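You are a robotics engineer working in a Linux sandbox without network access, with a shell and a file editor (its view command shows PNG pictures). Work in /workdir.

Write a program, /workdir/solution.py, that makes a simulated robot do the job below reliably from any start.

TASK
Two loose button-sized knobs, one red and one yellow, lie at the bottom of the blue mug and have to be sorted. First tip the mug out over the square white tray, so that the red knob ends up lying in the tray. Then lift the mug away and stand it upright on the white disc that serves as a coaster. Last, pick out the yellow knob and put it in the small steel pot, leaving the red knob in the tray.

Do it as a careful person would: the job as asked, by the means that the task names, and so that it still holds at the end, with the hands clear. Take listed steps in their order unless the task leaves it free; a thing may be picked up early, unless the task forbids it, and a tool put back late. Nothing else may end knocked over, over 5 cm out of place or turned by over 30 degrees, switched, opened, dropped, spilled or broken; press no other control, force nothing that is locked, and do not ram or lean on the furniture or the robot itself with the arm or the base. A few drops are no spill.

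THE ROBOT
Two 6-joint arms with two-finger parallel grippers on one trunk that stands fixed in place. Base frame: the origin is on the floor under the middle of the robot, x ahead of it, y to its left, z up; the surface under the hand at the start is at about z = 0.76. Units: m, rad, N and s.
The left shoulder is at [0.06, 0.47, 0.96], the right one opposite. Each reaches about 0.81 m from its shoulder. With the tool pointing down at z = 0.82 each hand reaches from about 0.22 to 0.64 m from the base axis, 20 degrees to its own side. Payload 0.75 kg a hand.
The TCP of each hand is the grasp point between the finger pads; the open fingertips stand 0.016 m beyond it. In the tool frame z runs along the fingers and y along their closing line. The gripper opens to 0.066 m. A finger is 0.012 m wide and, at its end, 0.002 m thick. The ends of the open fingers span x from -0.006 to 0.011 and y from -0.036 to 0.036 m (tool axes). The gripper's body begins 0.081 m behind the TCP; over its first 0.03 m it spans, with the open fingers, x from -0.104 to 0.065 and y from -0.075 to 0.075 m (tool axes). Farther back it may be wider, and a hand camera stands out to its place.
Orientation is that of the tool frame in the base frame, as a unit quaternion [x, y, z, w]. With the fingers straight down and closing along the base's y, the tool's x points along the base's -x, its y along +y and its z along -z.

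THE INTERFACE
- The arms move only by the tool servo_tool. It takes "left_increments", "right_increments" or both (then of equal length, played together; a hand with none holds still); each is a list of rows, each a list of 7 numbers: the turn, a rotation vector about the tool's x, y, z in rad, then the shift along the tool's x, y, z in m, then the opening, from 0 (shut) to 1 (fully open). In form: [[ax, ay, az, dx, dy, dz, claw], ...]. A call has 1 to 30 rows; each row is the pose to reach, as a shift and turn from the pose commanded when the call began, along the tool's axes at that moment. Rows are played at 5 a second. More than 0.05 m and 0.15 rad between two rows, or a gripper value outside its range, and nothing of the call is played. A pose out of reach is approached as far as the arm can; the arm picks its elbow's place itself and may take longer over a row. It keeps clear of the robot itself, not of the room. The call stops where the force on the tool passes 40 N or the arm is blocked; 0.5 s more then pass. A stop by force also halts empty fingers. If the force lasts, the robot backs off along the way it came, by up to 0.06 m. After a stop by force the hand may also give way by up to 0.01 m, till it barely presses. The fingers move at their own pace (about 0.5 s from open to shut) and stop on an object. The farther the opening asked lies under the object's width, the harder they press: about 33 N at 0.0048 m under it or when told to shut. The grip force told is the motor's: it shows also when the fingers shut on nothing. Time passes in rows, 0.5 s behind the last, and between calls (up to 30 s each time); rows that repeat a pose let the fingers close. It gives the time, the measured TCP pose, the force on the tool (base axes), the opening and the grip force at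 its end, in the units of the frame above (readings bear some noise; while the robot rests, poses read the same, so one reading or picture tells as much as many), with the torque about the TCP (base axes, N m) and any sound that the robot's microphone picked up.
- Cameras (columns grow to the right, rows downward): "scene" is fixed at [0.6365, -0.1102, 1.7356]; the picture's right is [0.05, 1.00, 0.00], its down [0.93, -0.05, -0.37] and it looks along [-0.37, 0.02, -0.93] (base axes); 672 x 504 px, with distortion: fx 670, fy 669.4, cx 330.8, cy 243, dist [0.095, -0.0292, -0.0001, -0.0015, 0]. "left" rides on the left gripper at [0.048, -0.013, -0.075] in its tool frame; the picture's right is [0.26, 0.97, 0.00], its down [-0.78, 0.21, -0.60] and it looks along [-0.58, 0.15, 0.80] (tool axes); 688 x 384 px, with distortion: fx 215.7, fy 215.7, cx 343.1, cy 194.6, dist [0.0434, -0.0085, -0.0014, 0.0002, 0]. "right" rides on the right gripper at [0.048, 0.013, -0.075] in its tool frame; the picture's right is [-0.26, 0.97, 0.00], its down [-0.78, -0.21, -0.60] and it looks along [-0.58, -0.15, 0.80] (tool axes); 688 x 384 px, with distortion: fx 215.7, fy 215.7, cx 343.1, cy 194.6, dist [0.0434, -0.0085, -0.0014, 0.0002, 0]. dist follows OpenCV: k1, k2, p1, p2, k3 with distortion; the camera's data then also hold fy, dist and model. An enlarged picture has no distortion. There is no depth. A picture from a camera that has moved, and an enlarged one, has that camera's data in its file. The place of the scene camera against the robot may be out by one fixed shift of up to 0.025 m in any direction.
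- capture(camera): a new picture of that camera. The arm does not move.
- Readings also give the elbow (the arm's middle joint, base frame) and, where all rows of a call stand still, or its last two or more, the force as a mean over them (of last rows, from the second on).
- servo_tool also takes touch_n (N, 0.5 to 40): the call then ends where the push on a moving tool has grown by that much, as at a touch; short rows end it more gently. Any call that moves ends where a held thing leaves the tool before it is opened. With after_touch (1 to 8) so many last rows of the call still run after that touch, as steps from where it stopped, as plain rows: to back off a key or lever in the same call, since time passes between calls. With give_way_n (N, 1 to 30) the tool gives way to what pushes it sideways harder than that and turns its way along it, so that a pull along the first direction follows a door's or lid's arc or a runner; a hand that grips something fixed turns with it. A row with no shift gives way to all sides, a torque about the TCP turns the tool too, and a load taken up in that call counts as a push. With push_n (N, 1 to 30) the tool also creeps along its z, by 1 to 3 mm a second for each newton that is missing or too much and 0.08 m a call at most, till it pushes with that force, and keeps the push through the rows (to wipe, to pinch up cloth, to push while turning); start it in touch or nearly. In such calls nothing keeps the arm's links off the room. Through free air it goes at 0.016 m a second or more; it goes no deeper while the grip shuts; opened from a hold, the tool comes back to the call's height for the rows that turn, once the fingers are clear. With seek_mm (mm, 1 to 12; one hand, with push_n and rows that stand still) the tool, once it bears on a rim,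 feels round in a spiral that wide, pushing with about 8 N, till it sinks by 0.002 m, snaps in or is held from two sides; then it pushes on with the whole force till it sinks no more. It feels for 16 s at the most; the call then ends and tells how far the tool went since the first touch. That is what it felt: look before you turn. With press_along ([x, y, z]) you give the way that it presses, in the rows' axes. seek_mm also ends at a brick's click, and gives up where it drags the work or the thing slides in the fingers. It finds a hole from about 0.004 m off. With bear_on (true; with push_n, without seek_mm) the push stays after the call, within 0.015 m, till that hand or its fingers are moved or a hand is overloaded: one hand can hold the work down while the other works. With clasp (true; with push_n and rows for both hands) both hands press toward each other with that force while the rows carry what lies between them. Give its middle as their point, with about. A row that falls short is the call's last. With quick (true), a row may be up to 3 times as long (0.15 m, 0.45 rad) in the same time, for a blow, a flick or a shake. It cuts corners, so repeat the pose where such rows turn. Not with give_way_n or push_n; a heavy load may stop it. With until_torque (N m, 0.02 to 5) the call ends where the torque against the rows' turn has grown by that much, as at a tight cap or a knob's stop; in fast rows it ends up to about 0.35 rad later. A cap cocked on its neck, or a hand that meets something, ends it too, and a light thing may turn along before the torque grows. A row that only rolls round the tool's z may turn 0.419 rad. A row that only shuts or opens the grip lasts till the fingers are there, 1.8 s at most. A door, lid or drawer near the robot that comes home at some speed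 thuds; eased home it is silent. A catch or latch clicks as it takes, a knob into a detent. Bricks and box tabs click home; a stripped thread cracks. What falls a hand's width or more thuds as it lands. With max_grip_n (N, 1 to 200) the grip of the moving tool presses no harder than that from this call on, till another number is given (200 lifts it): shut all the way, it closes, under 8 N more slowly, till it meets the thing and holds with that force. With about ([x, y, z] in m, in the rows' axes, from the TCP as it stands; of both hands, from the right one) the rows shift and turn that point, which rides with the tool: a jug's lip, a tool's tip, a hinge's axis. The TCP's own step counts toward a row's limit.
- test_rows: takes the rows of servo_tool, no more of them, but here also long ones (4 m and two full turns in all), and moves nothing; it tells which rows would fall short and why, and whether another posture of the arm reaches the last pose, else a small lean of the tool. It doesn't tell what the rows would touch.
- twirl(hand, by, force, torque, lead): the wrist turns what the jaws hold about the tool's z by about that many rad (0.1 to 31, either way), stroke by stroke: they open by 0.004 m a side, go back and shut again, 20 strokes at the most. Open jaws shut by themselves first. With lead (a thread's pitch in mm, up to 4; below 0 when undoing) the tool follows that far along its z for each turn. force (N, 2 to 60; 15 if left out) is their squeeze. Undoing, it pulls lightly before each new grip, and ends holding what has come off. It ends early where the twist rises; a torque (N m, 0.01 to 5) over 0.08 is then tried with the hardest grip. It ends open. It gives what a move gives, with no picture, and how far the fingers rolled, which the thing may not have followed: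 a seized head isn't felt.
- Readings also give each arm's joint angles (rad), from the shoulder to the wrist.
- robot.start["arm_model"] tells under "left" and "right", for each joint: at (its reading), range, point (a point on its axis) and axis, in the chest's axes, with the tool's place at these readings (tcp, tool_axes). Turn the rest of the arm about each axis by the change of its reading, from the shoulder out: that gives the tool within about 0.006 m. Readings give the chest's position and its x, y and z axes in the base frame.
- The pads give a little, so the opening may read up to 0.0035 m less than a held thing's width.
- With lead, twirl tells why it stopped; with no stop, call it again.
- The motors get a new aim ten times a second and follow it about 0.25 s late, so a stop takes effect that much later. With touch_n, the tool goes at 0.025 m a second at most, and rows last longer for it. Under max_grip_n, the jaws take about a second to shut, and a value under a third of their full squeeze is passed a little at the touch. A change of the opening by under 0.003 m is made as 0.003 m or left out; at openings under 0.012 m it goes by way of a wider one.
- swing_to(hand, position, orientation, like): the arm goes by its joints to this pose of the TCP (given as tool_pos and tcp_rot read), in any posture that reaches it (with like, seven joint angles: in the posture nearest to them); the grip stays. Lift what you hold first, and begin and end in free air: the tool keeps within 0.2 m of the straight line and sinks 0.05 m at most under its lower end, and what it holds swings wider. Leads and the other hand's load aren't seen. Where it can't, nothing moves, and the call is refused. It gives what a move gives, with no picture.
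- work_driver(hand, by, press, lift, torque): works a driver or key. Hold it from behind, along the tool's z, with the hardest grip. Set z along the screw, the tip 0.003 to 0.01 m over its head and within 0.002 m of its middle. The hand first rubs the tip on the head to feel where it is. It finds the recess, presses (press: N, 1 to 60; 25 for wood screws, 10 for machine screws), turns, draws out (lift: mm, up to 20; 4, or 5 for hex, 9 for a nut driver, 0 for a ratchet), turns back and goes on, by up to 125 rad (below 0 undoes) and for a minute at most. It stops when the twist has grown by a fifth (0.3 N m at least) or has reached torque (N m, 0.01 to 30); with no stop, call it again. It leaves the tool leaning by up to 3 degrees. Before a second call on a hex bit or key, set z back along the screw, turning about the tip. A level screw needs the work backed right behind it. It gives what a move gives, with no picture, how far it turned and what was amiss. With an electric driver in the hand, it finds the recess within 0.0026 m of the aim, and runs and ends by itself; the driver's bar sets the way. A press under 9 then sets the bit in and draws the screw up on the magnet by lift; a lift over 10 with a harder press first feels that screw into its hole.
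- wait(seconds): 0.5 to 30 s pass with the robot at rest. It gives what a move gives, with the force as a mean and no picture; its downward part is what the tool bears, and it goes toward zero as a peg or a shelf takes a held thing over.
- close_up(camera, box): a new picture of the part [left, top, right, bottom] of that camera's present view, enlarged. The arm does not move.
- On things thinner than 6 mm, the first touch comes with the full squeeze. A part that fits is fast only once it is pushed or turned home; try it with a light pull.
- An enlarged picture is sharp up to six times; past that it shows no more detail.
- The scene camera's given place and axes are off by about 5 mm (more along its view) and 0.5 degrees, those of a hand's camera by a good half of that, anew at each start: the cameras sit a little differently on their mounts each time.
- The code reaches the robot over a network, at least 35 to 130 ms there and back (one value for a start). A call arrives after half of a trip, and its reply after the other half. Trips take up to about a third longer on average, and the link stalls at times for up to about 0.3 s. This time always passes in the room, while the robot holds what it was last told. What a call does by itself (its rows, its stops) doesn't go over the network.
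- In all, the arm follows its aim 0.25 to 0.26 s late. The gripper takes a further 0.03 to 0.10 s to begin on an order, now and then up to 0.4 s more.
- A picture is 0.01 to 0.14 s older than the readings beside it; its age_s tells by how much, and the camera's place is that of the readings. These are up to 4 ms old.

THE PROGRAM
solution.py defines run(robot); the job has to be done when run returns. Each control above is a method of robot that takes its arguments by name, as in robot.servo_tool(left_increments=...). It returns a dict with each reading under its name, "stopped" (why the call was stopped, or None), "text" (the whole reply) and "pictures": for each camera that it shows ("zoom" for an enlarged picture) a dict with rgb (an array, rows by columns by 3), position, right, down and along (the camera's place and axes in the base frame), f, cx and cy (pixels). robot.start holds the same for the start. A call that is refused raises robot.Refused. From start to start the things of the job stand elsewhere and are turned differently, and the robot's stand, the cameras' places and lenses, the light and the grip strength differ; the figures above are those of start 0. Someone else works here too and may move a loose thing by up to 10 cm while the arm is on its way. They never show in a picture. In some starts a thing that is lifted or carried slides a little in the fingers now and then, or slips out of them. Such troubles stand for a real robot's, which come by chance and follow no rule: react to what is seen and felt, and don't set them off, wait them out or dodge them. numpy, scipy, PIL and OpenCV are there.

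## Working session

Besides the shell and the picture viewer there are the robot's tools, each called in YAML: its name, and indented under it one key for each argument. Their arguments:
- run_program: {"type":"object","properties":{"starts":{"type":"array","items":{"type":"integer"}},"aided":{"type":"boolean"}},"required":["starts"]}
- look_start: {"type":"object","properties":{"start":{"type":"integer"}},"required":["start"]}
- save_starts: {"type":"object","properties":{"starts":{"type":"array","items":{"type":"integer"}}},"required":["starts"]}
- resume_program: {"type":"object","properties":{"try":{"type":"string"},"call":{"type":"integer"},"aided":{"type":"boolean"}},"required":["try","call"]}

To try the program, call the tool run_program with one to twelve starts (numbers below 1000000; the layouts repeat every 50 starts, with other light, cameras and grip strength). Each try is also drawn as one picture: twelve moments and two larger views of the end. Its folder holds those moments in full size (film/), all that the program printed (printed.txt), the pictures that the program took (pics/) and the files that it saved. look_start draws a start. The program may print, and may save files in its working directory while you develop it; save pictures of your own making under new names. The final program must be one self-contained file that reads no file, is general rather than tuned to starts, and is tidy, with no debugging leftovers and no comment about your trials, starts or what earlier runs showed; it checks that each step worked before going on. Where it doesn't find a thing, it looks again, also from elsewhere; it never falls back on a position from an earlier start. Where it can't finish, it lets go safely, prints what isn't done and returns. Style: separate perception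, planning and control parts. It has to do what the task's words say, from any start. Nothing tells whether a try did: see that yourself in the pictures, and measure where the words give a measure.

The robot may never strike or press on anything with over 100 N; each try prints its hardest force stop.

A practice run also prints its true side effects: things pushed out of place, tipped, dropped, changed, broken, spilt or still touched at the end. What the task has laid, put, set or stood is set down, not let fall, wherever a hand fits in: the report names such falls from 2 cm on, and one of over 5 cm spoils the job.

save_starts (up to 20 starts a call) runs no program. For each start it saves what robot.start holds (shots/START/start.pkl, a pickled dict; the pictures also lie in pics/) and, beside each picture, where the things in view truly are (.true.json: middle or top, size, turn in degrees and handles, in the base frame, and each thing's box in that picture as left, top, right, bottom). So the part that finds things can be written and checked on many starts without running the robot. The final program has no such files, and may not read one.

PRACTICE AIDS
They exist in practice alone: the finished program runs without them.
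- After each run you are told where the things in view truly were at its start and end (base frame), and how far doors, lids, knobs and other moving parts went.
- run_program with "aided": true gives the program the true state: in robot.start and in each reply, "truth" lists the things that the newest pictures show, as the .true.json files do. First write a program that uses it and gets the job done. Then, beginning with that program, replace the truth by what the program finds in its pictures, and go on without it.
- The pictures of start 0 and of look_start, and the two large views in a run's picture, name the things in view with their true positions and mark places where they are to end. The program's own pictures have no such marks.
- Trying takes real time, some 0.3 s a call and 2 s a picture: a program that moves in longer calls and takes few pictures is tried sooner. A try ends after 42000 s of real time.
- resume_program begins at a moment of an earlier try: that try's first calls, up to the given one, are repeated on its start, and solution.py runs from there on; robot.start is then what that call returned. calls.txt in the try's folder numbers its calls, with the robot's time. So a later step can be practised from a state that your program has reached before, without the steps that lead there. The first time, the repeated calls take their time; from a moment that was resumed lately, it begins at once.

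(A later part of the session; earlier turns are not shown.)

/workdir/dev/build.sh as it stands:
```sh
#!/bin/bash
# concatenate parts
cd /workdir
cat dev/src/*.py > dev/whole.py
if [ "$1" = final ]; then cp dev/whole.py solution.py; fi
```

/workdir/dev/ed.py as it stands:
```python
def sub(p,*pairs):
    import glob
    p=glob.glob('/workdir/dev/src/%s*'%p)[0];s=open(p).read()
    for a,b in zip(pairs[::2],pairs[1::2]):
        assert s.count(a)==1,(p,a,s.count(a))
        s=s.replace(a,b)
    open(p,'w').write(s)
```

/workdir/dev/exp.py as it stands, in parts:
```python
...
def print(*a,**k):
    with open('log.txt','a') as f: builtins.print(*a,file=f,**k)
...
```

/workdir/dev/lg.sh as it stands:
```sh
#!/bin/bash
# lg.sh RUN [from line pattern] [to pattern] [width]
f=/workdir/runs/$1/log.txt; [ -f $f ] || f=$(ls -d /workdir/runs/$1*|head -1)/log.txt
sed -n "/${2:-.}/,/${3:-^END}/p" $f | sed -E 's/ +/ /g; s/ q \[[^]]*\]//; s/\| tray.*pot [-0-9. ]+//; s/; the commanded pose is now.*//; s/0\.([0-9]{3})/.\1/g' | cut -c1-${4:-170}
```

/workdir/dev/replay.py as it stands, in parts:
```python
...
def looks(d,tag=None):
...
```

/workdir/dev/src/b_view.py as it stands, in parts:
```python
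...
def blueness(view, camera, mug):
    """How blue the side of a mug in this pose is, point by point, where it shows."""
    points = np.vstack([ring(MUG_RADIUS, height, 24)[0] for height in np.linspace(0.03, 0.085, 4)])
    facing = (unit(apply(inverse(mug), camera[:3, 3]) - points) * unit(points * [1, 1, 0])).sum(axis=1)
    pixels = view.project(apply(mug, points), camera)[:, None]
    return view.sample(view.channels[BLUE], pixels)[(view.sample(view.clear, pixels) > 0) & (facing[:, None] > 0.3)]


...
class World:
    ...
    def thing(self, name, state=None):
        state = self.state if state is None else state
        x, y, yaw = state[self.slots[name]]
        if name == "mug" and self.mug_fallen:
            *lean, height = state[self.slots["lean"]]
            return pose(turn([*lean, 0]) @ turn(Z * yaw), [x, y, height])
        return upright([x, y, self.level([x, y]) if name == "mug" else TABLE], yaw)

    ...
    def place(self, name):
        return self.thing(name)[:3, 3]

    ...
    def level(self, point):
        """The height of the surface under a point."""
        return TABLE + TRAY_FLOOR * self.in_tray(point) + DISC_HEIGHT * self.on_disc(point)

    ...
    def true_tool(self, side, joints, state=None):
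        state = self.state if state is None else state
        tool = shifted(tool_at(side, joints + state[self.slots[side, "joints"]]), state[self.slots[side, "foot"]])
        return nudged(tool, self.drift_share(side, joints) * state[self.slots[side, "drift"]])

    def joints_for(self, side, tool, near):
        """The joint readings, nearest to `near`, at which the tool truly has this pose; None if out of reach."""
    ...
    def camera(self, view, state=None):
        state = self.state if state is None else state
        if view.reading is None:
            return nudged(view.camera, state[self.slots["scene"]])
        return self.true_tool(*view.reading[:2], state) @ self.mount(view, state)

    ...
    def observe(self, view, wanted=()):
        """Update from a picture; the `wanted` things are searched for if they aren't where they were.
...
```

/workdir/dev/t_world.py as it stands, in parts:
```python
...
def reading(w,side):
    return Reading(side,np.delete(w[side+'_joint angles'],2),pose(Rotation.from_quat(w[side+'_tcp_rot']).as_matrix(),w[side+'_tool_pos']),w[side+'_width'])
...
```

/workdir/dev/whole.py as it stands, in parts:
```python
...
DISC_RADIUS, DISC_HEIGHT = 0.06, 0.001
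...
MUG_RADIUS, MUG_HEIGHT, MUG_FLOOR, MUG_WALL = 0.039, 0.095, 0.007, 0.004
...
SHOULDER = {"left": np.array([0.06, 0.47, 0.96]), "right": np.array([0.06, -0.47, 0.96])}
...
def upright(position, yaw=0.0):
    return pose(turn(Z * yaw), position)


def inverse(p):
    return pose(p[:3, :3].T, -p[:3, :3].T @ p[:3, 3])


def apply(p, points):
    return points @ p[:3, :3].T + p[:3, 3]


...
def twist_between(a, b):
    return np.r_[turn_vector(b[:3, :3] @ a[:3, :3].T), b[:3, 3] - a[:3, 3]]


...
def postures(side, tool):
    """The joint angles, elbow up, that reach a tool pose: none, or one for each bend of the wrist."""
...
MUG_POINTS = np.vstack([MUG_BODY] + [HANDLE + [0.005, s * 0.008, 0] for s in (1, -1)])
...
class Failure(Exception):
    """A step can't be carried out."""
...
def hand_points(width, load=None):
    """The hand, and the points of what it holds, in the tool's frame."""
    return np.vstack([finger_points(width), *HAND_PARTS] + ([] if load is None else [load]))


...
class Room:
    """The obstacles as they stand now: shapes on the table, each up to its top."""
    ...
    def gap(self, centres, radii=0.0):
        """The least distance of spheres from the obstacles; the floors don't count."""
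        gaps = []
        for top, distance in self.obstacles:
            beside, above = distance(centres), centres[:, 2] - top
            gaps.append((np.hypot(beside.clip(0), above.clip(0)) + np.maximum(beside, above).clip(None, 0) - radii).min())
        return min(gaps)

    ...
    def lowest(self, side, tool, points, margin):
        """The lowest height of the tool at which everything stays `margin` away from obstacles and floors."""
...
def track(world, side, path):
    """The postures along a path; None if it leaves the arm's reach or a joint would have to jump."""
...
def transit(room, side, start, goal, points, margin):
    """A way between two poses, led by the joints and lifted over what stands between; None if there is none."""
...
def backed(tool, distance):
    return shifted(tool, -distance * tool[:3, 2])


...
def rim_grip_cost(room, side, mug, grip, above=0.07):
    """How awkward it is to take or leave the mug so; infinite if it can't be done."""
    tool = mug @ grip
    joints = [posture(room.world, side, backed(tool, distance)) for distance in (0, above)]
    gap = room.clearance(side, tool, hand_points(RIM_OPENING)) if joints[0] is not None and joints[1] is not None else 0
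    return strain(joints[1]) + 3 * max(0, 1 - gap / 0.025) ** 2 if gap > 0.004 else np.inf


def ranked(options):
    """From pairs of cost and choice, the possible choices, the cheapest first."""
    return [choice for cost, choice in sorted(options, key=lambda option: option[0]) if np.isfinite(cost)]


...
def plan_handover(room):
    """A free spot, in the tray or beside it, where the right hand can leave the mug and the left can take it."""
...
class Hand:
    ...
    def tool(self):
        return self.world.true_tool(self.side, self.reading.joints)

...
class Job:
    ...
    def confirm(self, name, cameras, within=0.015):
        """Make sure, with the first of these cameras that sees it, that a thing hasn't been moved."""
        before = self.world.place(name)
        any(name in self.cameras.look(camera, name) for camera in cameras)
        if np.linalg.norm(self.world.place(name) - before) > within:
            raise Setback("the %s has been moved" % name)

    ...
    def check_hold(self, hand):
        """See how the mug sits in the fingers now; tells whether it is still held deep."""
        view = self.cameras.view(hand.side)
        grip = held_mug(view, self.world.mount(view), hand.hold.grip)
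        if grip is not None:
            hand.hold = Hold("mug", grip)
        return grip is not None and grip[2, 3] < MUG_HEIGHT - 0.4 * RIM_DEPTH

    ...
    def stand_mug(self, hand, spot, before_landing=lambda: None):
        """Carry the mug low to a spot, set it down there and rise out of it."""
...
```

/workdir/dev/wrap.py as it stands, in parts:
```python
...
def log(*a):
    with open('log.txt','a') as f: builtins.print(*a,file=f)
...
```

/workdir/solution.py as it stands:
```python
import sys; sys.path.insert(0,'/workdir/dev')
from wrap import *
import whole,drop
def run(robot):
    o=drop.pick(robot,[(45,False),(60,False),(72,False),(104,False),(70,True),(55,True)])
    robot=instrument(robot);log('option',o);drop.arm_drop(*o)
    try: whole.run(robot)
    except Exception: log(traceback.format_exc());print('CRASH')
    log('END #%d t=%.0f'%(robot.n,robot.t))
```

```bash
cd /workdir; dev/lg.sh 024_start52 'PRINT #63' 'PRINT #84' 190; echo; dev/lg.sh 024_start53 'PRINT #58' 'PRINT #65' 190
```

```text
PRINT #63 t=101 Trying again: the mug slipped from the fingers.
> recover #63 t=100.6
> leave_mug #63 t=100.6 left
 l follow #64 at [ .367 -.081 .898] err [-2.5 -5.2 13.5] 1.4° w 0.0 F 21
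 l follow #66 at [0.23 0.32 1.17] err [-1.7 5.6 5.9] 1.8° w 66.1 F 12
> tip_mug #66 t=109.5
> hold_mug #66 t=109.5
> recover_mug #66 t=109.5
> locate #66 t=109.5 right mug
 r follow #67 at [ .396 -.134 1.021] err [ 1.3 1.7 -5.5] 0.5° w 66.1 F 27
 look #68 right ['mug'] -> mug,tray,turn mug 4.1 -47.7 -26.0° | mug .364 -.124 .795 t89 y-174 | knob .394 -.146 .780 t104 y-164 | knob .376 -.147 .778 t100 y178
> raise_mug #68 t=113.5
 r follow #69 at [ 0.23 -0.32 1.17] err [ 1.4 3. -7. ] 0.8° w 66.1 F 13
> close_in #69 t=121.5 left
 l follow #70 at [ .376 -.027 .874] err [ 2.2 -1.5 17.2] 2.2° w 42.9 F 8
 l settle x2 #72 at [ .376 -.027 .874] err [ 0.6 -1.4 2.8] 0.5° w 42.9 F 7
 look #73 left [] -> mug,turn mug 3.9 -48.2 -25.4° | mug .364 -.124 .795 t89 y-174 | knob .394 -.146 .780 t104 y-164 | knob .376 -.147 .778 t100 y178
 l follow #74 at [ .379 -.048 0.86 ] err [-2.3 -0.4 -0.7] 0.3° w 42.9 F 15
 look #75 left [] -> mug 3.9 -48.2 -25.4° | mug .364 -.124 .795 t89 y-174 | knob .394 -.146 .780 t104 y-164 | knob .376 -.147 .778 t100 y178
PRINT #75 t=131 Trying again: the mug is not where it was.
> recover #75 t=130.8
 l follow #76 at [ .374 -.011 .903] err [-2.3 -0.6 -0.5] 0.1° w 42.9 F 18
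 l follow #77 at [0.23 0.32 1.17] err [ 2.6 -2.2 -1.7] 1.1° w 66.1 F 6
> tip_mug #77 t=138.1
> hold_mug #77 t=138.1
> recover_mug #77 t=138.1
> locate #77 t=138.1 right mug
 r follow #78 at [ .403 -.155 1.064] err [ 2.2 0.6 -3.7] 0.3° w 66.1 F 29
 look #79 right ['mug'] -> mug,tray,turn mug 3.3 -46.9 -25.7° | mug .364 -.124 .795 t89 y-174 | knob .394 -.146 .780 t104 y-164 | knob .376 -.147 .778 t100 y178
> raise_mug #79 t=141.7
 r follow #80 at [ 0.23 -0.32 1.17] err [ 0.3 3.1 -7. ] 0.9° w 66.1 F 13
> close_in #80 t=146.1 left
 l follow #81 at [ .376 -.023 .869] err [-1.2 -0.7 0.4] 0.1° w 42.9 F 5
 look #82 left [] -> tray mug 3.6 -46.0 -22.9° | mug .364 -.124 .795 t89 y-174 | knob .394 -.146 .780 t104 y-164 | knob .376 -.147 .778 t100 y178
 l follow #83 at [ 0.38 -.046 .857] err [-1.2 0.3 0.3] 0.1° w 42.9 F 17
 look #84 left [] -> tray mug 3.8 -46.0 -22.9° | mug .364 -.124 .795 t89 y-174 | knob .394 -.146 .780 t104 y-164 | knob .376 -.147 .778 t100 y178
PRINT #84 t=153 Trying again: the mug is not where it was.

PRINT #58 t=86 Trying again: the mug slipped from the fingers.
> recover #58 t=85.8
> leave_mug #58 t=85.8 left
 l follow #59 at [0.23 0.32 1.17] err [-0.5 3.1 4.6] 1.5° w 66.0 F 9
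> tip_mug #59 t=92.0
> hold_mug #59 t=92.0
> recover_mug #59 t=92.0
> locate #59 t=92.0 right mug
 r follow #60 at [ .411 -.118 1.02 ] err [-1.3 1.8 -1.9] 0.6° w 66.0 F 24
 look #61 right ['mug'] -> mug,pot,tray,turn mug -21.8 33.9 9.5° | mug .449 -.131 .829 t56 y68 | knob .432 -.137 .780 t64 y28 | knob .446 -.124 .784 t59 y87
> raise_mug #61 t=96.2
> close_in #61 t=96.2 right
 r follow #62 at [ .468 -.204 .913] err [ 0.4 1.6 -1.8] 0.5° w 34.0 F 7
 look #63 right [] -> pot mug -22.1 33.7 9.4° | mug .449 -.131 .829 t56 y68 | knob .432 -.137 .780 t64 y28 | knob .446 -.124 .784 t59 y87
 r follow #64 at [ .456 -.187 .899] err [ 1.8 -1.9 -2.8] 0.5° w 34.0 F 25
 look #65 right [] -> pot mug -22.2 33.7 9.4° | mug .449 -.131 .829 t56 y68 | knob .432 -.137 .780 t64 y28 | knob .446 -.124 .784 t59 y87
PRINT #65 t=105 Trying again: the mug is not where it was.
```

```bash
cd /workdir; dev/lg.sh 024_start61 'PRINT #94' '^END' 200
```

```text
PRINT #94 t=164 Trying again: the mug slipped from the fingers.
> recover #94 t=163.9
> leave_mug #94 t=163.9 left
 l follow #95 at [0.23 0.32 1.17] err [-4.3 2.3 4.7] 1.3° w 65.9 F 11
> rest_mug #95 t=170.1
> hold_mug #95 t=170.1
> recover_mug #95 t=170.1
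> locate #95 t=170.1 right mug
 r follow #96 at [ .432 -.077 1.02 ] err [0.8 0.4 0.5] 0.7° w 66.0 F 22
 look #97 right ['mug'] -> mug,tray,turn mug 1.6 -0.1 -0.8° | mug .483 -.063 .811 t0 y-155 | knob .382 -.067 .773 t97 y-141 | knob .391 -.050 .772 t180 y-13
 r follow #98 at [ .481 -.149 1.022] err [-0.7 -0.2 1.5] 0.6° w 66.0 F 27
 look #99 right ['mug'] -> disc,tray mug 1.8 0.1 -0.7° | mug .483 -.063 .811 t0 y-155 | knob .382 -.067 .773 t97 y-141 | knob .391 -.050 .772 t180 y-13
 look #100 scene ['mug'] -> disc,mug,pot,tray mug 0.7 1.8 -0.5° | mug .483 -.063 .811 t0 y-155 | knob .382 -.067 .773 t97 y-141 | knob .391 -.050 .772 t180 y-13
 look #101 left ['mug'] -> disc,pot,tray mug 0.8 1.7 -0.6° | mug .483 -.063 .811 t0 y-155 | knob .382 -.067 .773 t97 y-141 | knob .391 -.050 .772 t180 y-13
 r follow #102 at [ .396 -0.07 1.039] err [-0.8 -1.5 1.9] 0.9° w 66.0 F 12
 look #103 right ['mug'] -> disc,tray mug 0.8 1.7 -0.6° | mug .483 -.063 .811 t0 y-155 | knob .382 -.067 .773 t97 y-141 | knob .391 -.050 .772 t180 y-13
 look #104 scene ['mug'] -> disc,mug,pot,tray,turn mug 0.6 0.9 -0.6° | mug .483 -.063 .811 t0 y-155 | knob .382 -.067 .773 t97 y-141 | knob .391 -.050 .772 t180 y-13
 look #105 left ['mug'] -> disc,pot,tray mug 0.8 0.8 -0.6° | mug .483 -.063 .811 t0 y-155 | knob .382 -.067 .773 t97 y-141 | knob .391 -.050 .772 t180 y-13
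 r follow #106 at [ .373 -.175 1.02 ] err [-1.3 -0.1 0.3] 0.5° w 66.0 F 16
 look #107 right ['mug'] -> disc,mug,pot,tray mug 1.3 0.3 -1.2° | mug .483 -.063 .811 t0 y-155 | knob .382 -.067 .773 t97 y-141 | knob .391 -.050 .772 t180 y-13
> take_mug #107 t=199.9 right
> locate #107 t=199.9 right mug
 r follow #108 at [ .439 -.113 1.005] err [-1.8 1.5 1.1] 0.6° w 66.0 F 19
 look #109 right ['mug'] -> disc,tray mug 1.3 0.3 -1.2° | mug .483 -.063 .811 t0 y-155 | knob .382 -.067 .773 t97 y-141 | knob .391 -.050 .772 t180 y-13
 look #110 scene ['mug'] -> disc,mug,pot,tray,turn mug 0.8 0.9 -1.2° | mug .483 -.063 .811 t0 y-155 | knob .382 -.067 .773 t97 y-141 | knob .391 -.050 .772 t180 y-13
 look #111 left ['mug'] -> disc,pot,tray mug 0.9 0.9 -1.2° | mug .483 -.063 .811 t0 y-155 | knob .382 -.067 .773 t97 y-141 | knob .391 -.050 .772 t180 y-13
 r follow #112 at [ .481 -.148 1.022] err [-0.3 -0.2 1.6] 0.7° w 66.0 F 23
 look #113 right ['mug'] -> disc,tray mug 1.0 0.9 -1.2° | mug .483 -.063 .811 t0 y-155 | knob .382 -.067 .773 t97 y-141 | knob .391 -.050 .772 t180 y-13
 look #114 scene ['mug'] -> disc,mug,pot,tray mug 0.9 1.9 -1.1° | mug .483 -.063 .811 t0 y-155 | knob .382 -.067 .773 t97 y-141 | knob .391 -.050 .772 t180 y-13
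 look #115 left ['mug'] -> disc,pot,tray mug 1.0 1.9 -1.1° | mug .483 -.063 .811 t0 y-155 | knob .382 -.067 .773 t97 y-141 | knob .391 -.050 .772 t180 y-13
 r follow #116 at [ .396 -0.07 1.039] err [-1.2 -1. 0.7] 0.9° w 66.0 F 26
 look #117 right ['mug'] -> disc,tray mug 1.0 1.9 -1.1° | mug .483 -.063 .811 t0 y-155 | knob .382 -.067 .773 t97 y-141 | knob .391 -.050 .772 t180 y-13
 look #118 scene ['mug'] -> disc,mug,pot,tray,turn mug 1.0 0.8 -0.8° | mug .483 -.063 .811 t0 y-155 | knob .382 -.067 .773 t97 y-141 | knob .391 -.050 .772 t180 y-13
 look #119 left ['mug'] -> disc,pot,tray mug 1.1 0.7 -0.8° | mug .483 -.063 .811 t0 y-155 | knob .382 -.067 .773 t97 y-141 | knob .391 -.050 .772 t180 y-13
 r follow #120 at [ .373 -.175 1.02 ] err [-1.3 0.4 -0.1] 0.7° w 66.0 F 16
 look #121 right ['mug'] -> disc,mug,tray mug 1.6 0.3 -1.4° | mug .483 -.063 .811 t0 y-155 | knob .382 -.067 .773 t97 y-141 | knob .391 -.050 .772 t180 y-13
> close_in #121 t=232.0 right
 r follow #122 at [ .498 -.091 .913] err [1.4 0.4 2.5] 0.5° w 34.0 F 33
 look #123 right [] -> mug,tray,turn mug 1.6 -0.1 -0.4° | mug .483 -.063 .811 t0 y-155 | knob .382 -.067 .773 t97 y-141 | knob .391 -.050 .772 t180 y-13
 r follow #124 at [ .498 -.091 .888] err [0.6 1.4 2.6] 0.5° w 34.0 F 36
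 look #125 right [] -> mug,tray,turn mug 1.4 0.1 -0.1° | mug .483 -.063 .811 t0 y-155 | knob .382 -.067 .773 t97 y-141 | knob .391 -.050 .772 t180 y-13
 r follow #126 at [ .498 -.091 .888] err [0.5 1.1 1.8] 0.6° w 34.0 F 27
 r follow #127 at [ .498 -.091 .838] err [ 1.4 -0.2 1.7] 0.7° w 34.0 F 9
 grip .000 -> .0043
> take_up_mug #128 t=242.1 right
 r follow #129 at [ .498 -.091 .868] err [1.9 1.8 2.3] 0.7° w 4.3 F 12
> set_mug_aside #129 t=243.9 right
> confirm #129 t=243.9 tray
 look #130 scene ['tray'] -> disc,pot,tray | mug .484 -.063 .842 t1 y-156 | knob .383 -.067 .773 t97 y-143 | knob .392 -.050 .772 t180 y-13
 look #131 scene [] -> disc,pot,tray | mug .484 -.063 .842 t1 y-156 | knob .383 -.067 .773 t97 y-143 | knob .392 -.050 .772 t180 y-13
 knobs #132 scene -> | knob .383 -.067 .773 t97 y-143 | knob .392 -.050 .772 t180 y-13
 look #133 left [] -> disc,pot,tray | mug .484 -.063 .843 t1 y-156 | knob .383 -.067 .773 t97 y-143 | knob .392 -.050 .772 t180 y-13
 knobs #134 left -> [ .386 -.064 .772] t96 y-166 [ .394 -.048 .772] t180 y0 | knob .383 -.067 .773 t97 y-143 | knob .392 -.050 .772 t180 y-13
> stand_mug #134 t=243.9 right
> check_hold #134 t=243.9 right
 held #135 depth 19.9 turn [-0.2 -1.3 0.6] | mug .485 -.063 .843 t1 y-156 | knob .383 -.067 .773 t97 y-143 | knob .392 -.050 .772 t180 y-13
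PRINT #135 t=244 Stopping: there is no way to set the mug down. Not done: stand the mug on the disc; put the yellow knob in the pot.
> give_up #135 t=243.9
> set_mug_aside #135 t=243.9 right
> confirm #135 t=243.9 tray
 look #136 scene ['tray'] -> disc,pot,tray | mug .485 -.063 .843 t1 y-156 | knob .383 -.067 .773 t97 y-143 | knob .392 -.050 .772 t180 y-13
 look #137 scene [] -> disc,pot,tray | mug .485 -.063 .843 t1 y-156 | knob .383 -.067 .773 t97 y-143 | knob .392 -.050 .772 t180 y-13
 knobs #138 scene -> | knob .383 -.067 .773 t97 y-143 | knob .392 -.050 .772 t180 y-13
 look #139 left [] -> disc,pot,tray | mug .485 -.063 .844 t1 y-156 | knob .383 -.067 .773 t97 y-143 | knob .392 -.050 .772 t180 y-13
 knobs #140 left -> [ .386 -.064 .772] t96 y-169 [ .393 -.048 .772] t180 y0 | knob .383 -.067 .773 t97 y-143 | knob .392 -.050 .772 t180 y-13
> stand_mug #140 t=243.9 right
> check_hold #140 t=243.9 right
 held #141 depth 21.2 turn [-0.1 -0.9 0.6] | mug .485 -.062 .844 t1 y-156 | knob .383 -.067 .773 t97 y-143 | knob .392 -.050 .772 t180 y-13
 r follow #141 FAILED at [ .387 -.012 .867] err [113.9 -78. 3.6] 33.9° w 4.3 F 12
PRINT #141 t=244 The hands could not be cleared: the right arm can't get there.
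END #141 t=244
```

```bash
cd /workdir; python3 dev/replay.py 024_start61 97 99 103 109; cp /tmp/m.png /tmp/m1.png; python3 dev/replay.py 024_start52 68 73 75 82; cp /tmp/m.png /tmp/m2.png;  python3 dev/replay.py 024_start53 61 63 65 69
```

```text
97 right ['mug', 'tray', 'turn']  tray   1.3   1.4  -0.3° disc   2.9  -0.1 pot   3.4   0.3 mug   1.6  -0.1  -0.8°
99 right ['disc', 'tray']  tray   1.8   1.7  -0.1° disc   2.9   0.1 pot   3.5   0.3 mug   1.8   0.1  -0.7°
103 right ['disc', 'tray']  tray   1.8   1.4  -0.3° disc   2.5   0.1 pot   3.7   0.8 mug   0.8   1.7  -0.6°
109 right ['disc', 'tray']  tray   1.8   1.8  -0.3° disc   2.9   0.1 pot   3.9   0.8 mug   1.3   0.3  -1.2°
68 right ['mug', 'tray', 'turn']  tray   2.4   8.7  -0.5° disc   2.6  -2.5 pot   2.3  -1.8 mug   4.1 -47.7 -26.0°
73 left ['mug', 'turn']  tray   2.0   9.2  -0.5° disc   1.5  -1.9 pot   0.9  -1.4 mug   3.9 -48.2 -25.4°
75 left []  tray   2.0   9.2  -0.5° disc   1.5  -1.9 pot   0.9  -1.4 mug   3.9 -48.2 -25.4°
82 left ['tray']  tray   2.7   0.5  -0.2° disc   1.3  -1.9 pot   0.7  -1.5 mug   3.6 -46.0 -22.9°
61 right ['mug', 'pot', 'tray', 'turn']  tray  -1.3  -0.3  -0.4° disc   2.4  -1.9 pot   0.9   0.1 mug -21.8  33.9   9.5°
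63 right ['pot']  tray  -1.6  -0.5  -0.4° disc   2.2  -2.1 pot   0.9  -0.1 mug -22.1  33.7   9.4°
65 right ['pot']  tray  -1.6  -0.5  -0.4° disc   2.2  -2.1 pot   0.9  -0.3 mug -22.2  33.7   9.4°
69 right ['mug', 'pot', 'tray', 'turn']  tray  -1.6  -0.6  -0.5° disc   2.3  -2.1 pot   0.8   0.1 mug -22.0  33.9  12.7°
```

View /tmp/m1.png

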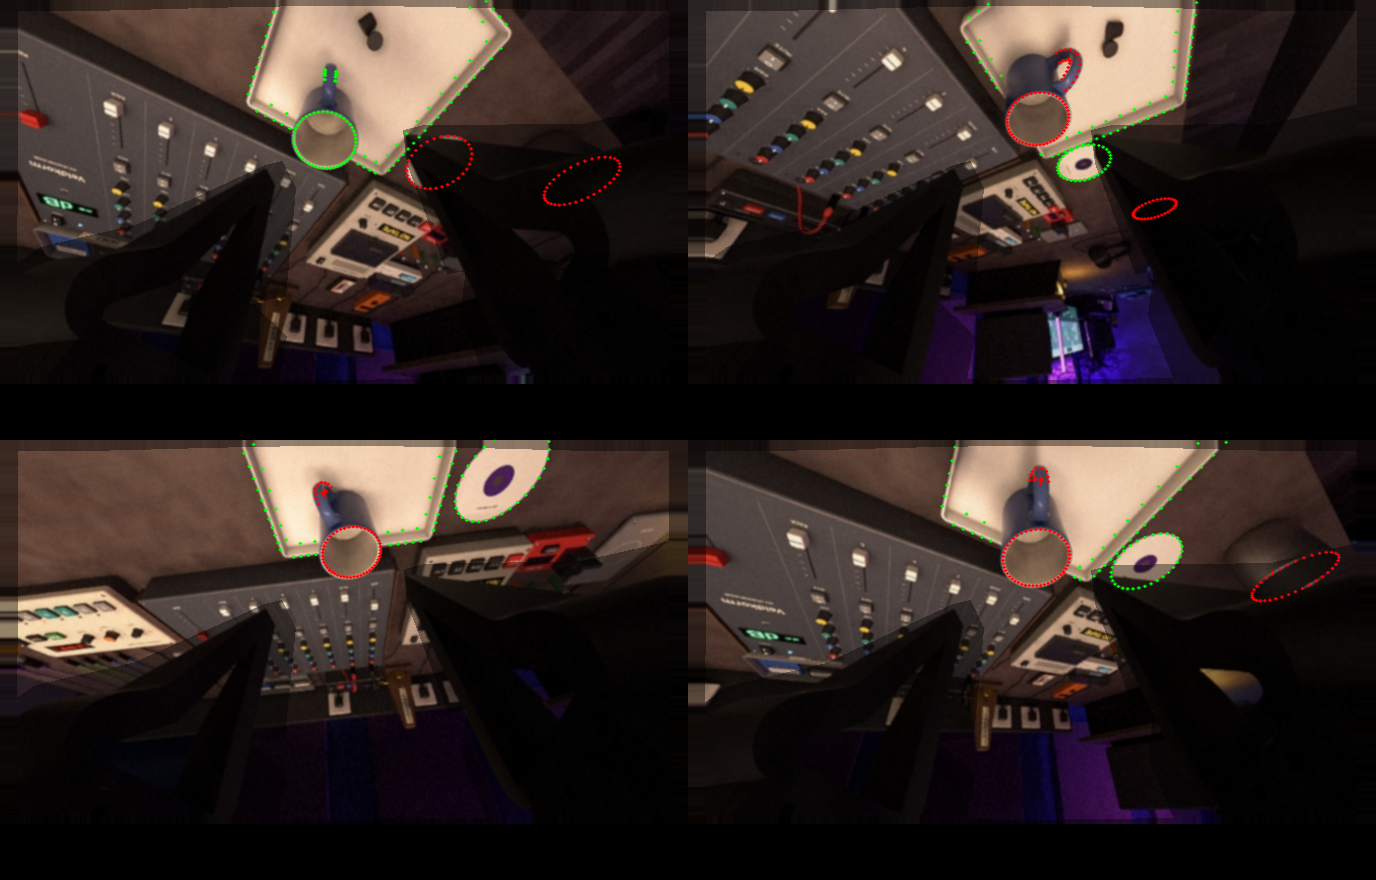

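View /tmp/m2.png

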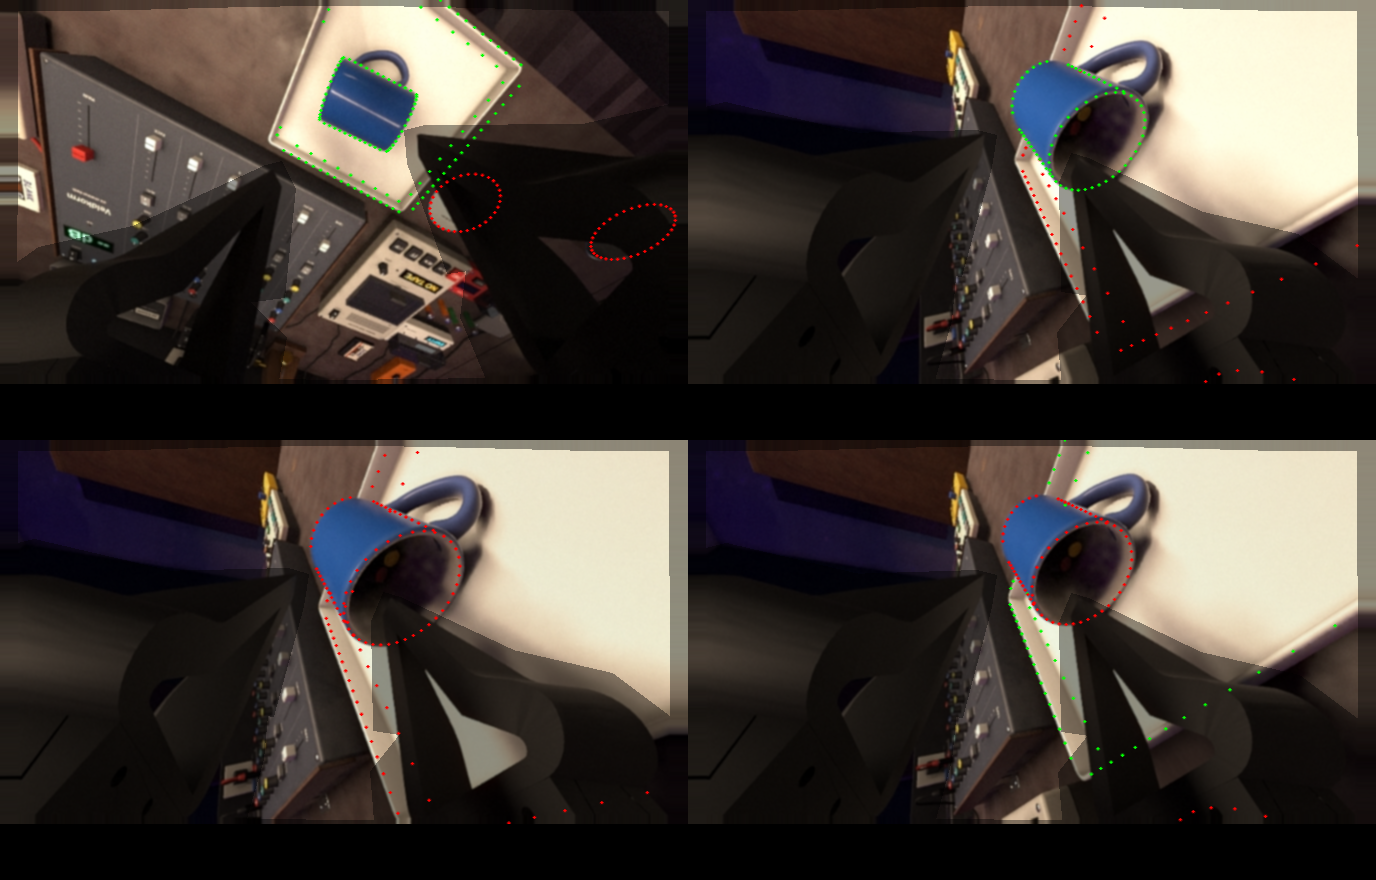

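```bash
cd /workdir; cat > /tmp/e2.py <<'EOF'
import sys; sys.path.insert(0,'/workdir/dev')
from ed import sub
sub('b_',
'''        if result and name == "mug":
            blue = blueness(view, self.camera(view, result[0]), self.thing(name, result[0])) > 0.02
''','''        if result and name == "mug" and self.mug_handled and not self.witnesses[name]:
            blue = blueness(view, self.camera(view, result[0]), self.thing(name, result[0])) > -0.02
''')
EOF
python3 /tmp/e2.py; dev/build.sh
cat > dev/t_track.py <<'EOF'
"""t_track.py RUN.. : replay each look after the first slip from its logged world; was the mug seen?"""
import os;os.environ['OMP_NUM_THREADS']=os.environ['OPENBLAS_NUM_THREADS']='1'
import sys,re; sys.path.insert(0,'/workdir/dev')
from replay import *
from multiprocessing import Pool
def one(a):
    a,_,top=a.partition(':');d='/workdir/runs/'+a;n0=int(re.findall(r'PRINT #(\d+).*slipped',open(d+'/log.txt').read())[0]);out=a[4:]
    for r in looks(d,'look'):
        if r['n']<=n0 or 'mug' not in r['W'].known: continue
        if r['n']>int(top or 999): break
        W,v=r['W'],r['v'];m0=W.thing('mug');seen=W.observe(v,[]);t=twist_between(m0,W.thing('mug'))
        out+=' %s%d:%s'%((v.reading.side if v.reading else 's')[0],r['n'],'%.0fmm/%.0f°'%(np.linalg.norm(t[3:])*1e3,np.degrees(np.linalg.norm(t[:3]))) if 'mug' in seen else '-')
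    return out
if __name__=='__main__':
    for o in Pool(2).imap(one,sys.argv[1:]): print(o)
EOF
python3 dev/t_track.py 024_start52:110 024_start53:100 024_start59:135 024_start60:100 024_start61:126
```

```text
start52 r68:- l73:1mm/3° l75:1mm/0° r79:1mm/0° l82:5mm/3° l84:1mm/0° r88:1mm/0° l91:1mm/0° l93:1mm/0° r97:1mm/0° l100:1mm/0° l102:1mm/0° r106:1mm/0° l109:1mm/0°
start53 r61:- r63:4mm/5° r65:4mm/4° r69:2mm/3° r71:2mm/2° r73:2mm/1° r77:1mm/1° r80:1mm/1° r82:1mm/0° r87:0mm/0° r89:1mm/1° r91:1mm/1° r95:0mm/0° r97:1mm/1° r99:1mm/1°
start59 r61:- l66:1mm/1° l69:1mm/1° r73:1mm/1° l77:1mm/1° l79:1mm/1° r84:1mm/0° l88:1mm/1° l90:1mm/1° r95:1mm/0° l99:1mm/1° l101:2mm/2° r106:1mm/0° l110:1mm/1° l112:1mm/1° r117:1mm/0° l121:1mm/1° l123:1mm/1° r128:0mm/0° r131:1mm/1° r133:0mm/0°
start60 r70:- l75:5mm/14° l77:0mm/1°
start61 r97:47mm/17° r99:0mm/0° s100:2mm/0° l101:- r103:1mm/1° s104:1mm/0° l105:- r107:1mm/1° r109:0mm/1° s110:1mm/0° l111:- r113:1mm/0° s114:1mm/0° l115:- r117:1mm/1° s118:1mm/0° l119:- r121:1mm/1° r123:0mm/1° r125:0mm/0°
```

```bash
cd /workdir; cat > /tmp/d1.py <<'EOF'
import sys; sys.path.insert(0,'/workdir/dev')
from replay import *
import time
np.set_printoptions(precision=3,suppress=True,linewidth=200)
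for r in looks('/workdir/runs/024_start61','held'):
    if r['n']==135: break
W=r['W'];v=r['v'];tool=W.true_tool('right',v.reading.joints);grip=r['grip'];room=Room(W)
print(v.reading.joints,W.free_span,[k.centre for k in W.knobs])
spot=plan_handover(room);print(spot,[np.hypot(*(spot-s)[:2]) for s in SHOULDER.values()])
points=hand_points(MUG_WALL, apply(inverse(grip), MUG_POINTS))
for yaw in np.arange(24)*np.pi/12:
    mug=upright(spot,yaw);c=rim_grip_cost(room,'right',mug,grip,.05)
    print(round(np.degrees(yaw)),'gap %.3f cost %.2f'%(room.gap(apply(mug,MUG_POINTS)),c),[transit(room,'right',tool,backed(mug@grip,.03),points,m) is not None for m in(.02,.01)] if np.isfinite(c) else '',end=' | ')
print(room.lowest('right',tool,points,.02)-tool[2,3])
EOF
python3 /tmp/d1.py
```

```text
[ 0.735  0.979  0.623 -0.068  1.545  0.826] [np.float64(0.3012085928245622), np.float64(0.5494289233003327)] [array([ 0.386, -0.064,  0.772]), array([ 0.394, -0.048,  0.772])]
[0.37  0.02  0.763] [np.float64(0.5464430436925701), np.float64(0.5798275605729689)]
0 gap 0.016 cost inf  | 15 gap 0.016 cost inf  | 30 gap 0.016 cost inf  | 45 gap 0.006 cost inf  | 60 gap -0.001 cost inf  | 75 gap -0.001 cost inf  | 90 gap 0.000 cost inf  | 105 gap -0.001 cost inf  | 120 gap -0.001 cost 0.44 [False, True] | 135 gap 0.006 cost 0.09 [False, True] | 150 gap 0.002 cost 0.06 [False, True] | 165 gap -0.001 cost 0.05 [False, True] | 180 gap -0.001 cost 0.04 [False, True] | 195 gap -0.001 cost 0.05 [False, True] | 210 gap 0.002 cost 0.07 [False, True] | 225 gap 0.010 cost 0.11 [False, True] | 240 gap 0.016 cost 0.23 [False, True] | 255 gap 0.016 cost 0.49 [False, True] | 270 gap 0.009 cost 1.03 [False, True] | 285 gap 0.007 cost inf  | 300 gap 0.007 cost inf  | 315 gap 0.014 cost inf  | 330 gap 0.016 cost inf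  | 345 gap 0.016 cost inf  | 0.061486694099362804
```

```bash
cd /workdir; cat > /tmp/e3.py <<'EOF'
import sys; sys.path.insert(0,'/workdir/dev')
from ed import sub
sub('c_',
'''    return path if all(postures(side, tool) for tool in path) and track(world, side, path[3:]) else None
''','''    reached = all(world.joints_for(side, tool, ends[0]) is not None for tool in path)
    return path if reached and track(world, side, path[3:]) else None
''',
'''    """A free spot, in the tray or beside it, where the right hand can leave the mug and the left can take it."""''',
'''    """Free spots, in the tray or beside it, where the right hand can leave the mug and the left can take it, the best first."""''',
'''    if not options:
        raise Failure("there is no room to set the mug down")
    return ranked(options)[0]


def plan_set_down(room, side, start, grip, spot):
''','''    return ranked(options)[:60:4]


def plan_set_down(room, side, start, grip, spot, margin):
''',
'''points, 0.02)
        if path:
            ways.append(''','''points, margin)
        if path:
            ways.append(''')
sub('e_',
'''    def stand_mug(self, hand, spot, before_landing=lambda: None):
        """Carry the mug low to a spot, set it down there and rise out of it."""
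        self.check_hold(hand)
        way = plan_set_down(Room(self.world), hand.side, hand.tool, hand.hold.grip, spot)
        if way is None:
''','''    def stand_mug(self, hand, spots, before_landing):
        """Carry the mug low to the first of these spots that allows it, set it down there and rise out of it."""
        self.check_hold(hand)
        room, choices = Room(self.world), itertools.product(spots, (0.02, 0.008))
        way = next(filter(None, (plan_set_down(room, hand.side, hand.tool, hand.hold.grip, *choice) for choice in choices)), None)
        if way is None:
''',
'''        """Stand the held mug on a free spot that both hands reach."""''','''        """Stand the held mug on a free spot that both hands reach or, failing that, where it is."""''',
'''        self.stand_mug(hand, plan_handover(Room(self.world)), lambda: self.confirm("tray", cameras))
''','''        foot = (hand.tool @ inverse(hand.hold.grip))[:2, 3]
        spots = plan_handover(Room(self.world)) + [np.r_[foot, self.world.level(foot)]]
        self.stand_mug(hand, spots, lambda: self.confirm("tray", cameras))
''',
'''self.stand_mug(hand, self.world.place("disc") + DISC_HEIGHT * Z, lambda''','''self.stand_mug(hand, [self.world.place("disc") + DISC_HEIGHT * Z], lambda''')
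EOF
python3 /tmp/e3.py; dev/build.sh; dev/lg.sh 024_start60 'PRINT #66' '> take_mug' 170; dev/lg.sh 024_start56 '> pot_knob' 'PRINT #151' 170 | tail -22
```

```text
PRINT #66 t=115 Trying again: the mug slipped from the fingers.
> recover #66 t=115.1
> leave_mug #66 t=115.1 left
 l follow #67 at [ .323 -0.08 .969] err [-1.9 -1.1 14.8] 1.6° w 0.0 F 20
 l follow #68 at [0.23 0.32 1.17] err [-2.3 4.8 4.1] 1.4° w 65.9 F 9
> rest_mug #68 t=122.5
> hold_mug #68 t=122.5
> recover_mug #68 t=122.5
> locate #68 t=122.5 right mug
 r follow #69 at [ .336 -.093 1.021] err [ 0.7 -0.4 0.4] 0.5° w 65.9 F 24
 look #70 right ['mug'] -> disc,mug,tray,turn mug -42.7 -17.7 -15.5° | mug .343 -.074 .795 t89 y114 | knob .361 -.008 .772 t180 y17
> raise_mug #70 t=126.6
 r follow #71 at [ 0.23 -0.32 1.17] err [-0.5 -1.9 -2.6] 0.2° w 65.9 F 11
> close_in #71 t=135.3 left
 l follow #72 at [ .404 -.016 .895] err [ 1. -3.4 13.3] 1.4° w 55.9 F 26
 l settle x2 #74 at [ .404 -.016 .895] err [-0.1 -0.3 -0.4] 0.3° w 55.9 F 14
 look #75 left [] -> mug,tray,turn mug -42.3 -17.0 -28.9° | mug .343 -.074 .795 t89 y114 | knob .361 -.008 .772 t180 y17
 l follow #76 at [ 0.39 -.015 0.86 ] err [-1.1 0.4 1.6] 0.2° w 55.9 F 26
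 look #77 left [] -> mug,turn mug -42.4 -17.2 -28.5° | mug .343 -.074 .795 t89 y114 | knob .361 -.008 .772 t180 y17
 l follow #78 at [ 0.39 -.016 0.86 ] err [-0.2 0.2 2. ] 0.6° w 55.9 F 21
 l follow #79 at [ .369 -.052 .832] err [ 1.4 -0.1 3.2] 0.5° w 55.9 F 22
 l settle x2 #81 at [ .369 -.052 .832] err [-0.7 -1.3 1.5] 0.3° w 55.9 F 14
> take_up_mug #81 t=150.5 left
 grip .000 -> .0062
 l follow #83 at [ .293 -.062 .878] err [ 0.3 1.1 -1.4] 0.7° w 5.0 F 14
> set_mug_aside #83 t=157.2 left
> confirm #83 t=157.2 tray
 look #84 scene ['tray'] -> pot,tray | mug .290 -.100 .832 t74 y153 | knob .289 .054 .772 t0 y-158 | knob .361 -.008 .772 t180 y17
 look #85 scene [] -> pot,tray | mug .290 -.100 .832 t74 y153 | knob .289 .054 .772 t0 y-158 | knob .361 -.008 .772 t180 y17
 knobs #86 scene -> [ .369 -.006 .772] t96 y4 [.291 .053 .772] t96 y-93 | knob .289 .054 .772 t0 y-158 | knob .361 -.008 .772 t180 y17
 look #87 right [] -> tray | mug .290 -.100 .832 t74 y153 | knob .289 .054 .772 t0 y-158 | knob .361 -.008 .772 t180 y17
 knobs #88 right -> [0.29 .052 .771] t0 y-434 | knob .289 .054 .772 t0 y-158 | knob .361 -.008 .772 t180 y17
> stand_mug #88 t=157.2 left
> check_hold #88 t=157.2 left
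 held #89 depth -10.9 turn [0.3 1.1 4.1] | mug .291 -.100 .832 t74 y153 | knob .289 .054 .772 t0 y-158 | knob .361 -.008 .772 t180 y17
 l follow #91 at [ .318 -.025 .899] err [ 0.4 1.1 -1.6] 0.3° w 5.0 F 4
> confirm #91 t=166.3 tray
 look #92 scene ['tray'] -> pot,tray | mug .313 -.048 .841 t18 y16 | knob .289 .054 .772 t0 y-158 | knob .361 -.008 .772 t180 y17
> check_hold #92 t=166.3 left
 held #93 depth -11.1 turn [ 0.4 1.3 -0.1] | mug .313 -.047 .841 t18 y16 | knob .289 .054 .772 t0 y-158 | knob .361 -.008 .772 t180 y17
 l follow #94 at [ .318 -.025 .894] err [ 0.5 2.5 -0.2] 0.5° w 5.0 F 25
 l follow #95 at [ .318 -.025 .879] err [-1.2 2.1 -3. ] 0.6° w 5.0 F 2
 l follow #96 at [ .319 -.025 .861] err [0.9 0.1 8.6] 0.6° w 5.0 F 20
> leave_mug #97 t=171.7 left
 grip .034 -> .0342
 l follow #99 at [ .317 -.025 .935] err [0.7 1.2 0.4] 0.5° w 34.2 F 8
> locate #99 t=174.9 right mug
 l follow #101 at [0.23 0.32 1.17] err [ 1. 1.5 -6.1] 0.8° w 65.9 F 9
 r follow #102 at [ .324 -.041 1.021] err [-0.2 -0.5 2.3] 0.2° w 65.9 F 31
 look #103 right ['mug'] -> disc,mug,tray,turn mug 6.8 -4.5 -1.0° | mug .305 -.039 .811 t0 y13 | knob .289 .054 .772 t0 y-158 | knob .361 -.008 .772 t180 y17
> take_mug #103 t=189.7 left
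 grip .024 -> .0241
 grip .000 -> .0000
 l follow #180 at [.314 .287 .884] err [ 1.1 -0.4 1. ] 0.5° w 0.0 F 10
> count_knobs #180 t=299.5
 l follow #181 at [0.23 0.32 1.17] err [0.4 2.7 0.2] 0.5° w 65.9 F 9
> confirm #181 t=303.4 tray
 look #182 scene ['tray'] -> disc,mug,pot,tray,turn mug 3.5 -2.4 -0.7° | mug .439 .184 .809 t0 y80 | knob .359 -.071 .772 t180 y-8 | knob .309 .290 .773 t97 y-172
 look #183 right [] -> tray mug 3.5 -2.4 -0.7° | mug .439 .184 .809 t0 y80 | knob .359 -.071 .772 t180 y-8 | knob .309 .290 .773 t97 y-172
 knobs #184 right -> [ .362 -.074 .772] t180 y0 | knob .359 -.071 .772 t180 y-8 | knob .309 .290 .773 t97 y-172
 look #185 left [] -> disc,mug,pot,tray,turn mug 4.2 -2.6 -1.0° | mug .439 .184 .809 t0 y80 | knob .359 -.071 .772 t180 y-8 | knob .309 .290 .773 t97 y-172
 knobs #186 left -> [ .362 -.073 .772] t180 y0 | knob .359 -.071 .772 t180 y-8 | knob .309 .290 .773 t97 y-172
 look #187 scene [] -> disc,mug,pot,tray,turn mug 3.6 -2.4 -0.7° | mug .439 .184 .809 t0 y80 | knob .359 -.071 .772 t180 y-8 | knob .309 .290 .773 t97 y-172
 knobs #188 scene -> [ .363 -.074 .772] t180 y0 | knob .359 -.071 .772 t180 y-8 | knob .309 .290 .773 t97 y-172
> holds_knob #188 t=303.4 pot
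> locate #188 t=303.4 left pot
 l follow #189 at [.332 .274 1.018] err [0.2 0.8 2. ] 0.4° w 65.9 F 12
 look #190 left ['pot'] -> mug,pot,turn mug 3.5 -2.5 -1.2° | mug .439 .184 .809 t0 y80 | knob .359 -.071 .772 t180 y-8 | knob .309 .290 .773 t97 y-172
 l follow #191 at [.334 .272 .918] err [-0. 1.1 1.3] 0.2° w 65.9 F 6
 look #192 left [] -> mug,pot,turn mug 3.5 -1.8 -1.6° | mug .439 .184 .809 t0 y80 | knob .359 -.071 .772 t180 y-8 | knob .309 .290 .773 t97 y-172
 knobs #193 left -> [.315 .286 .775] t0 y21 | knob .359 -.071 .772 t180 y-8 | knob .309 .290 .773 t97 y-172
 l follow #194 at [0.23 0.32 1.17] err [0.7 2.4 0.6] 0.4° w 65.9 F 9
END #194 t=315
```

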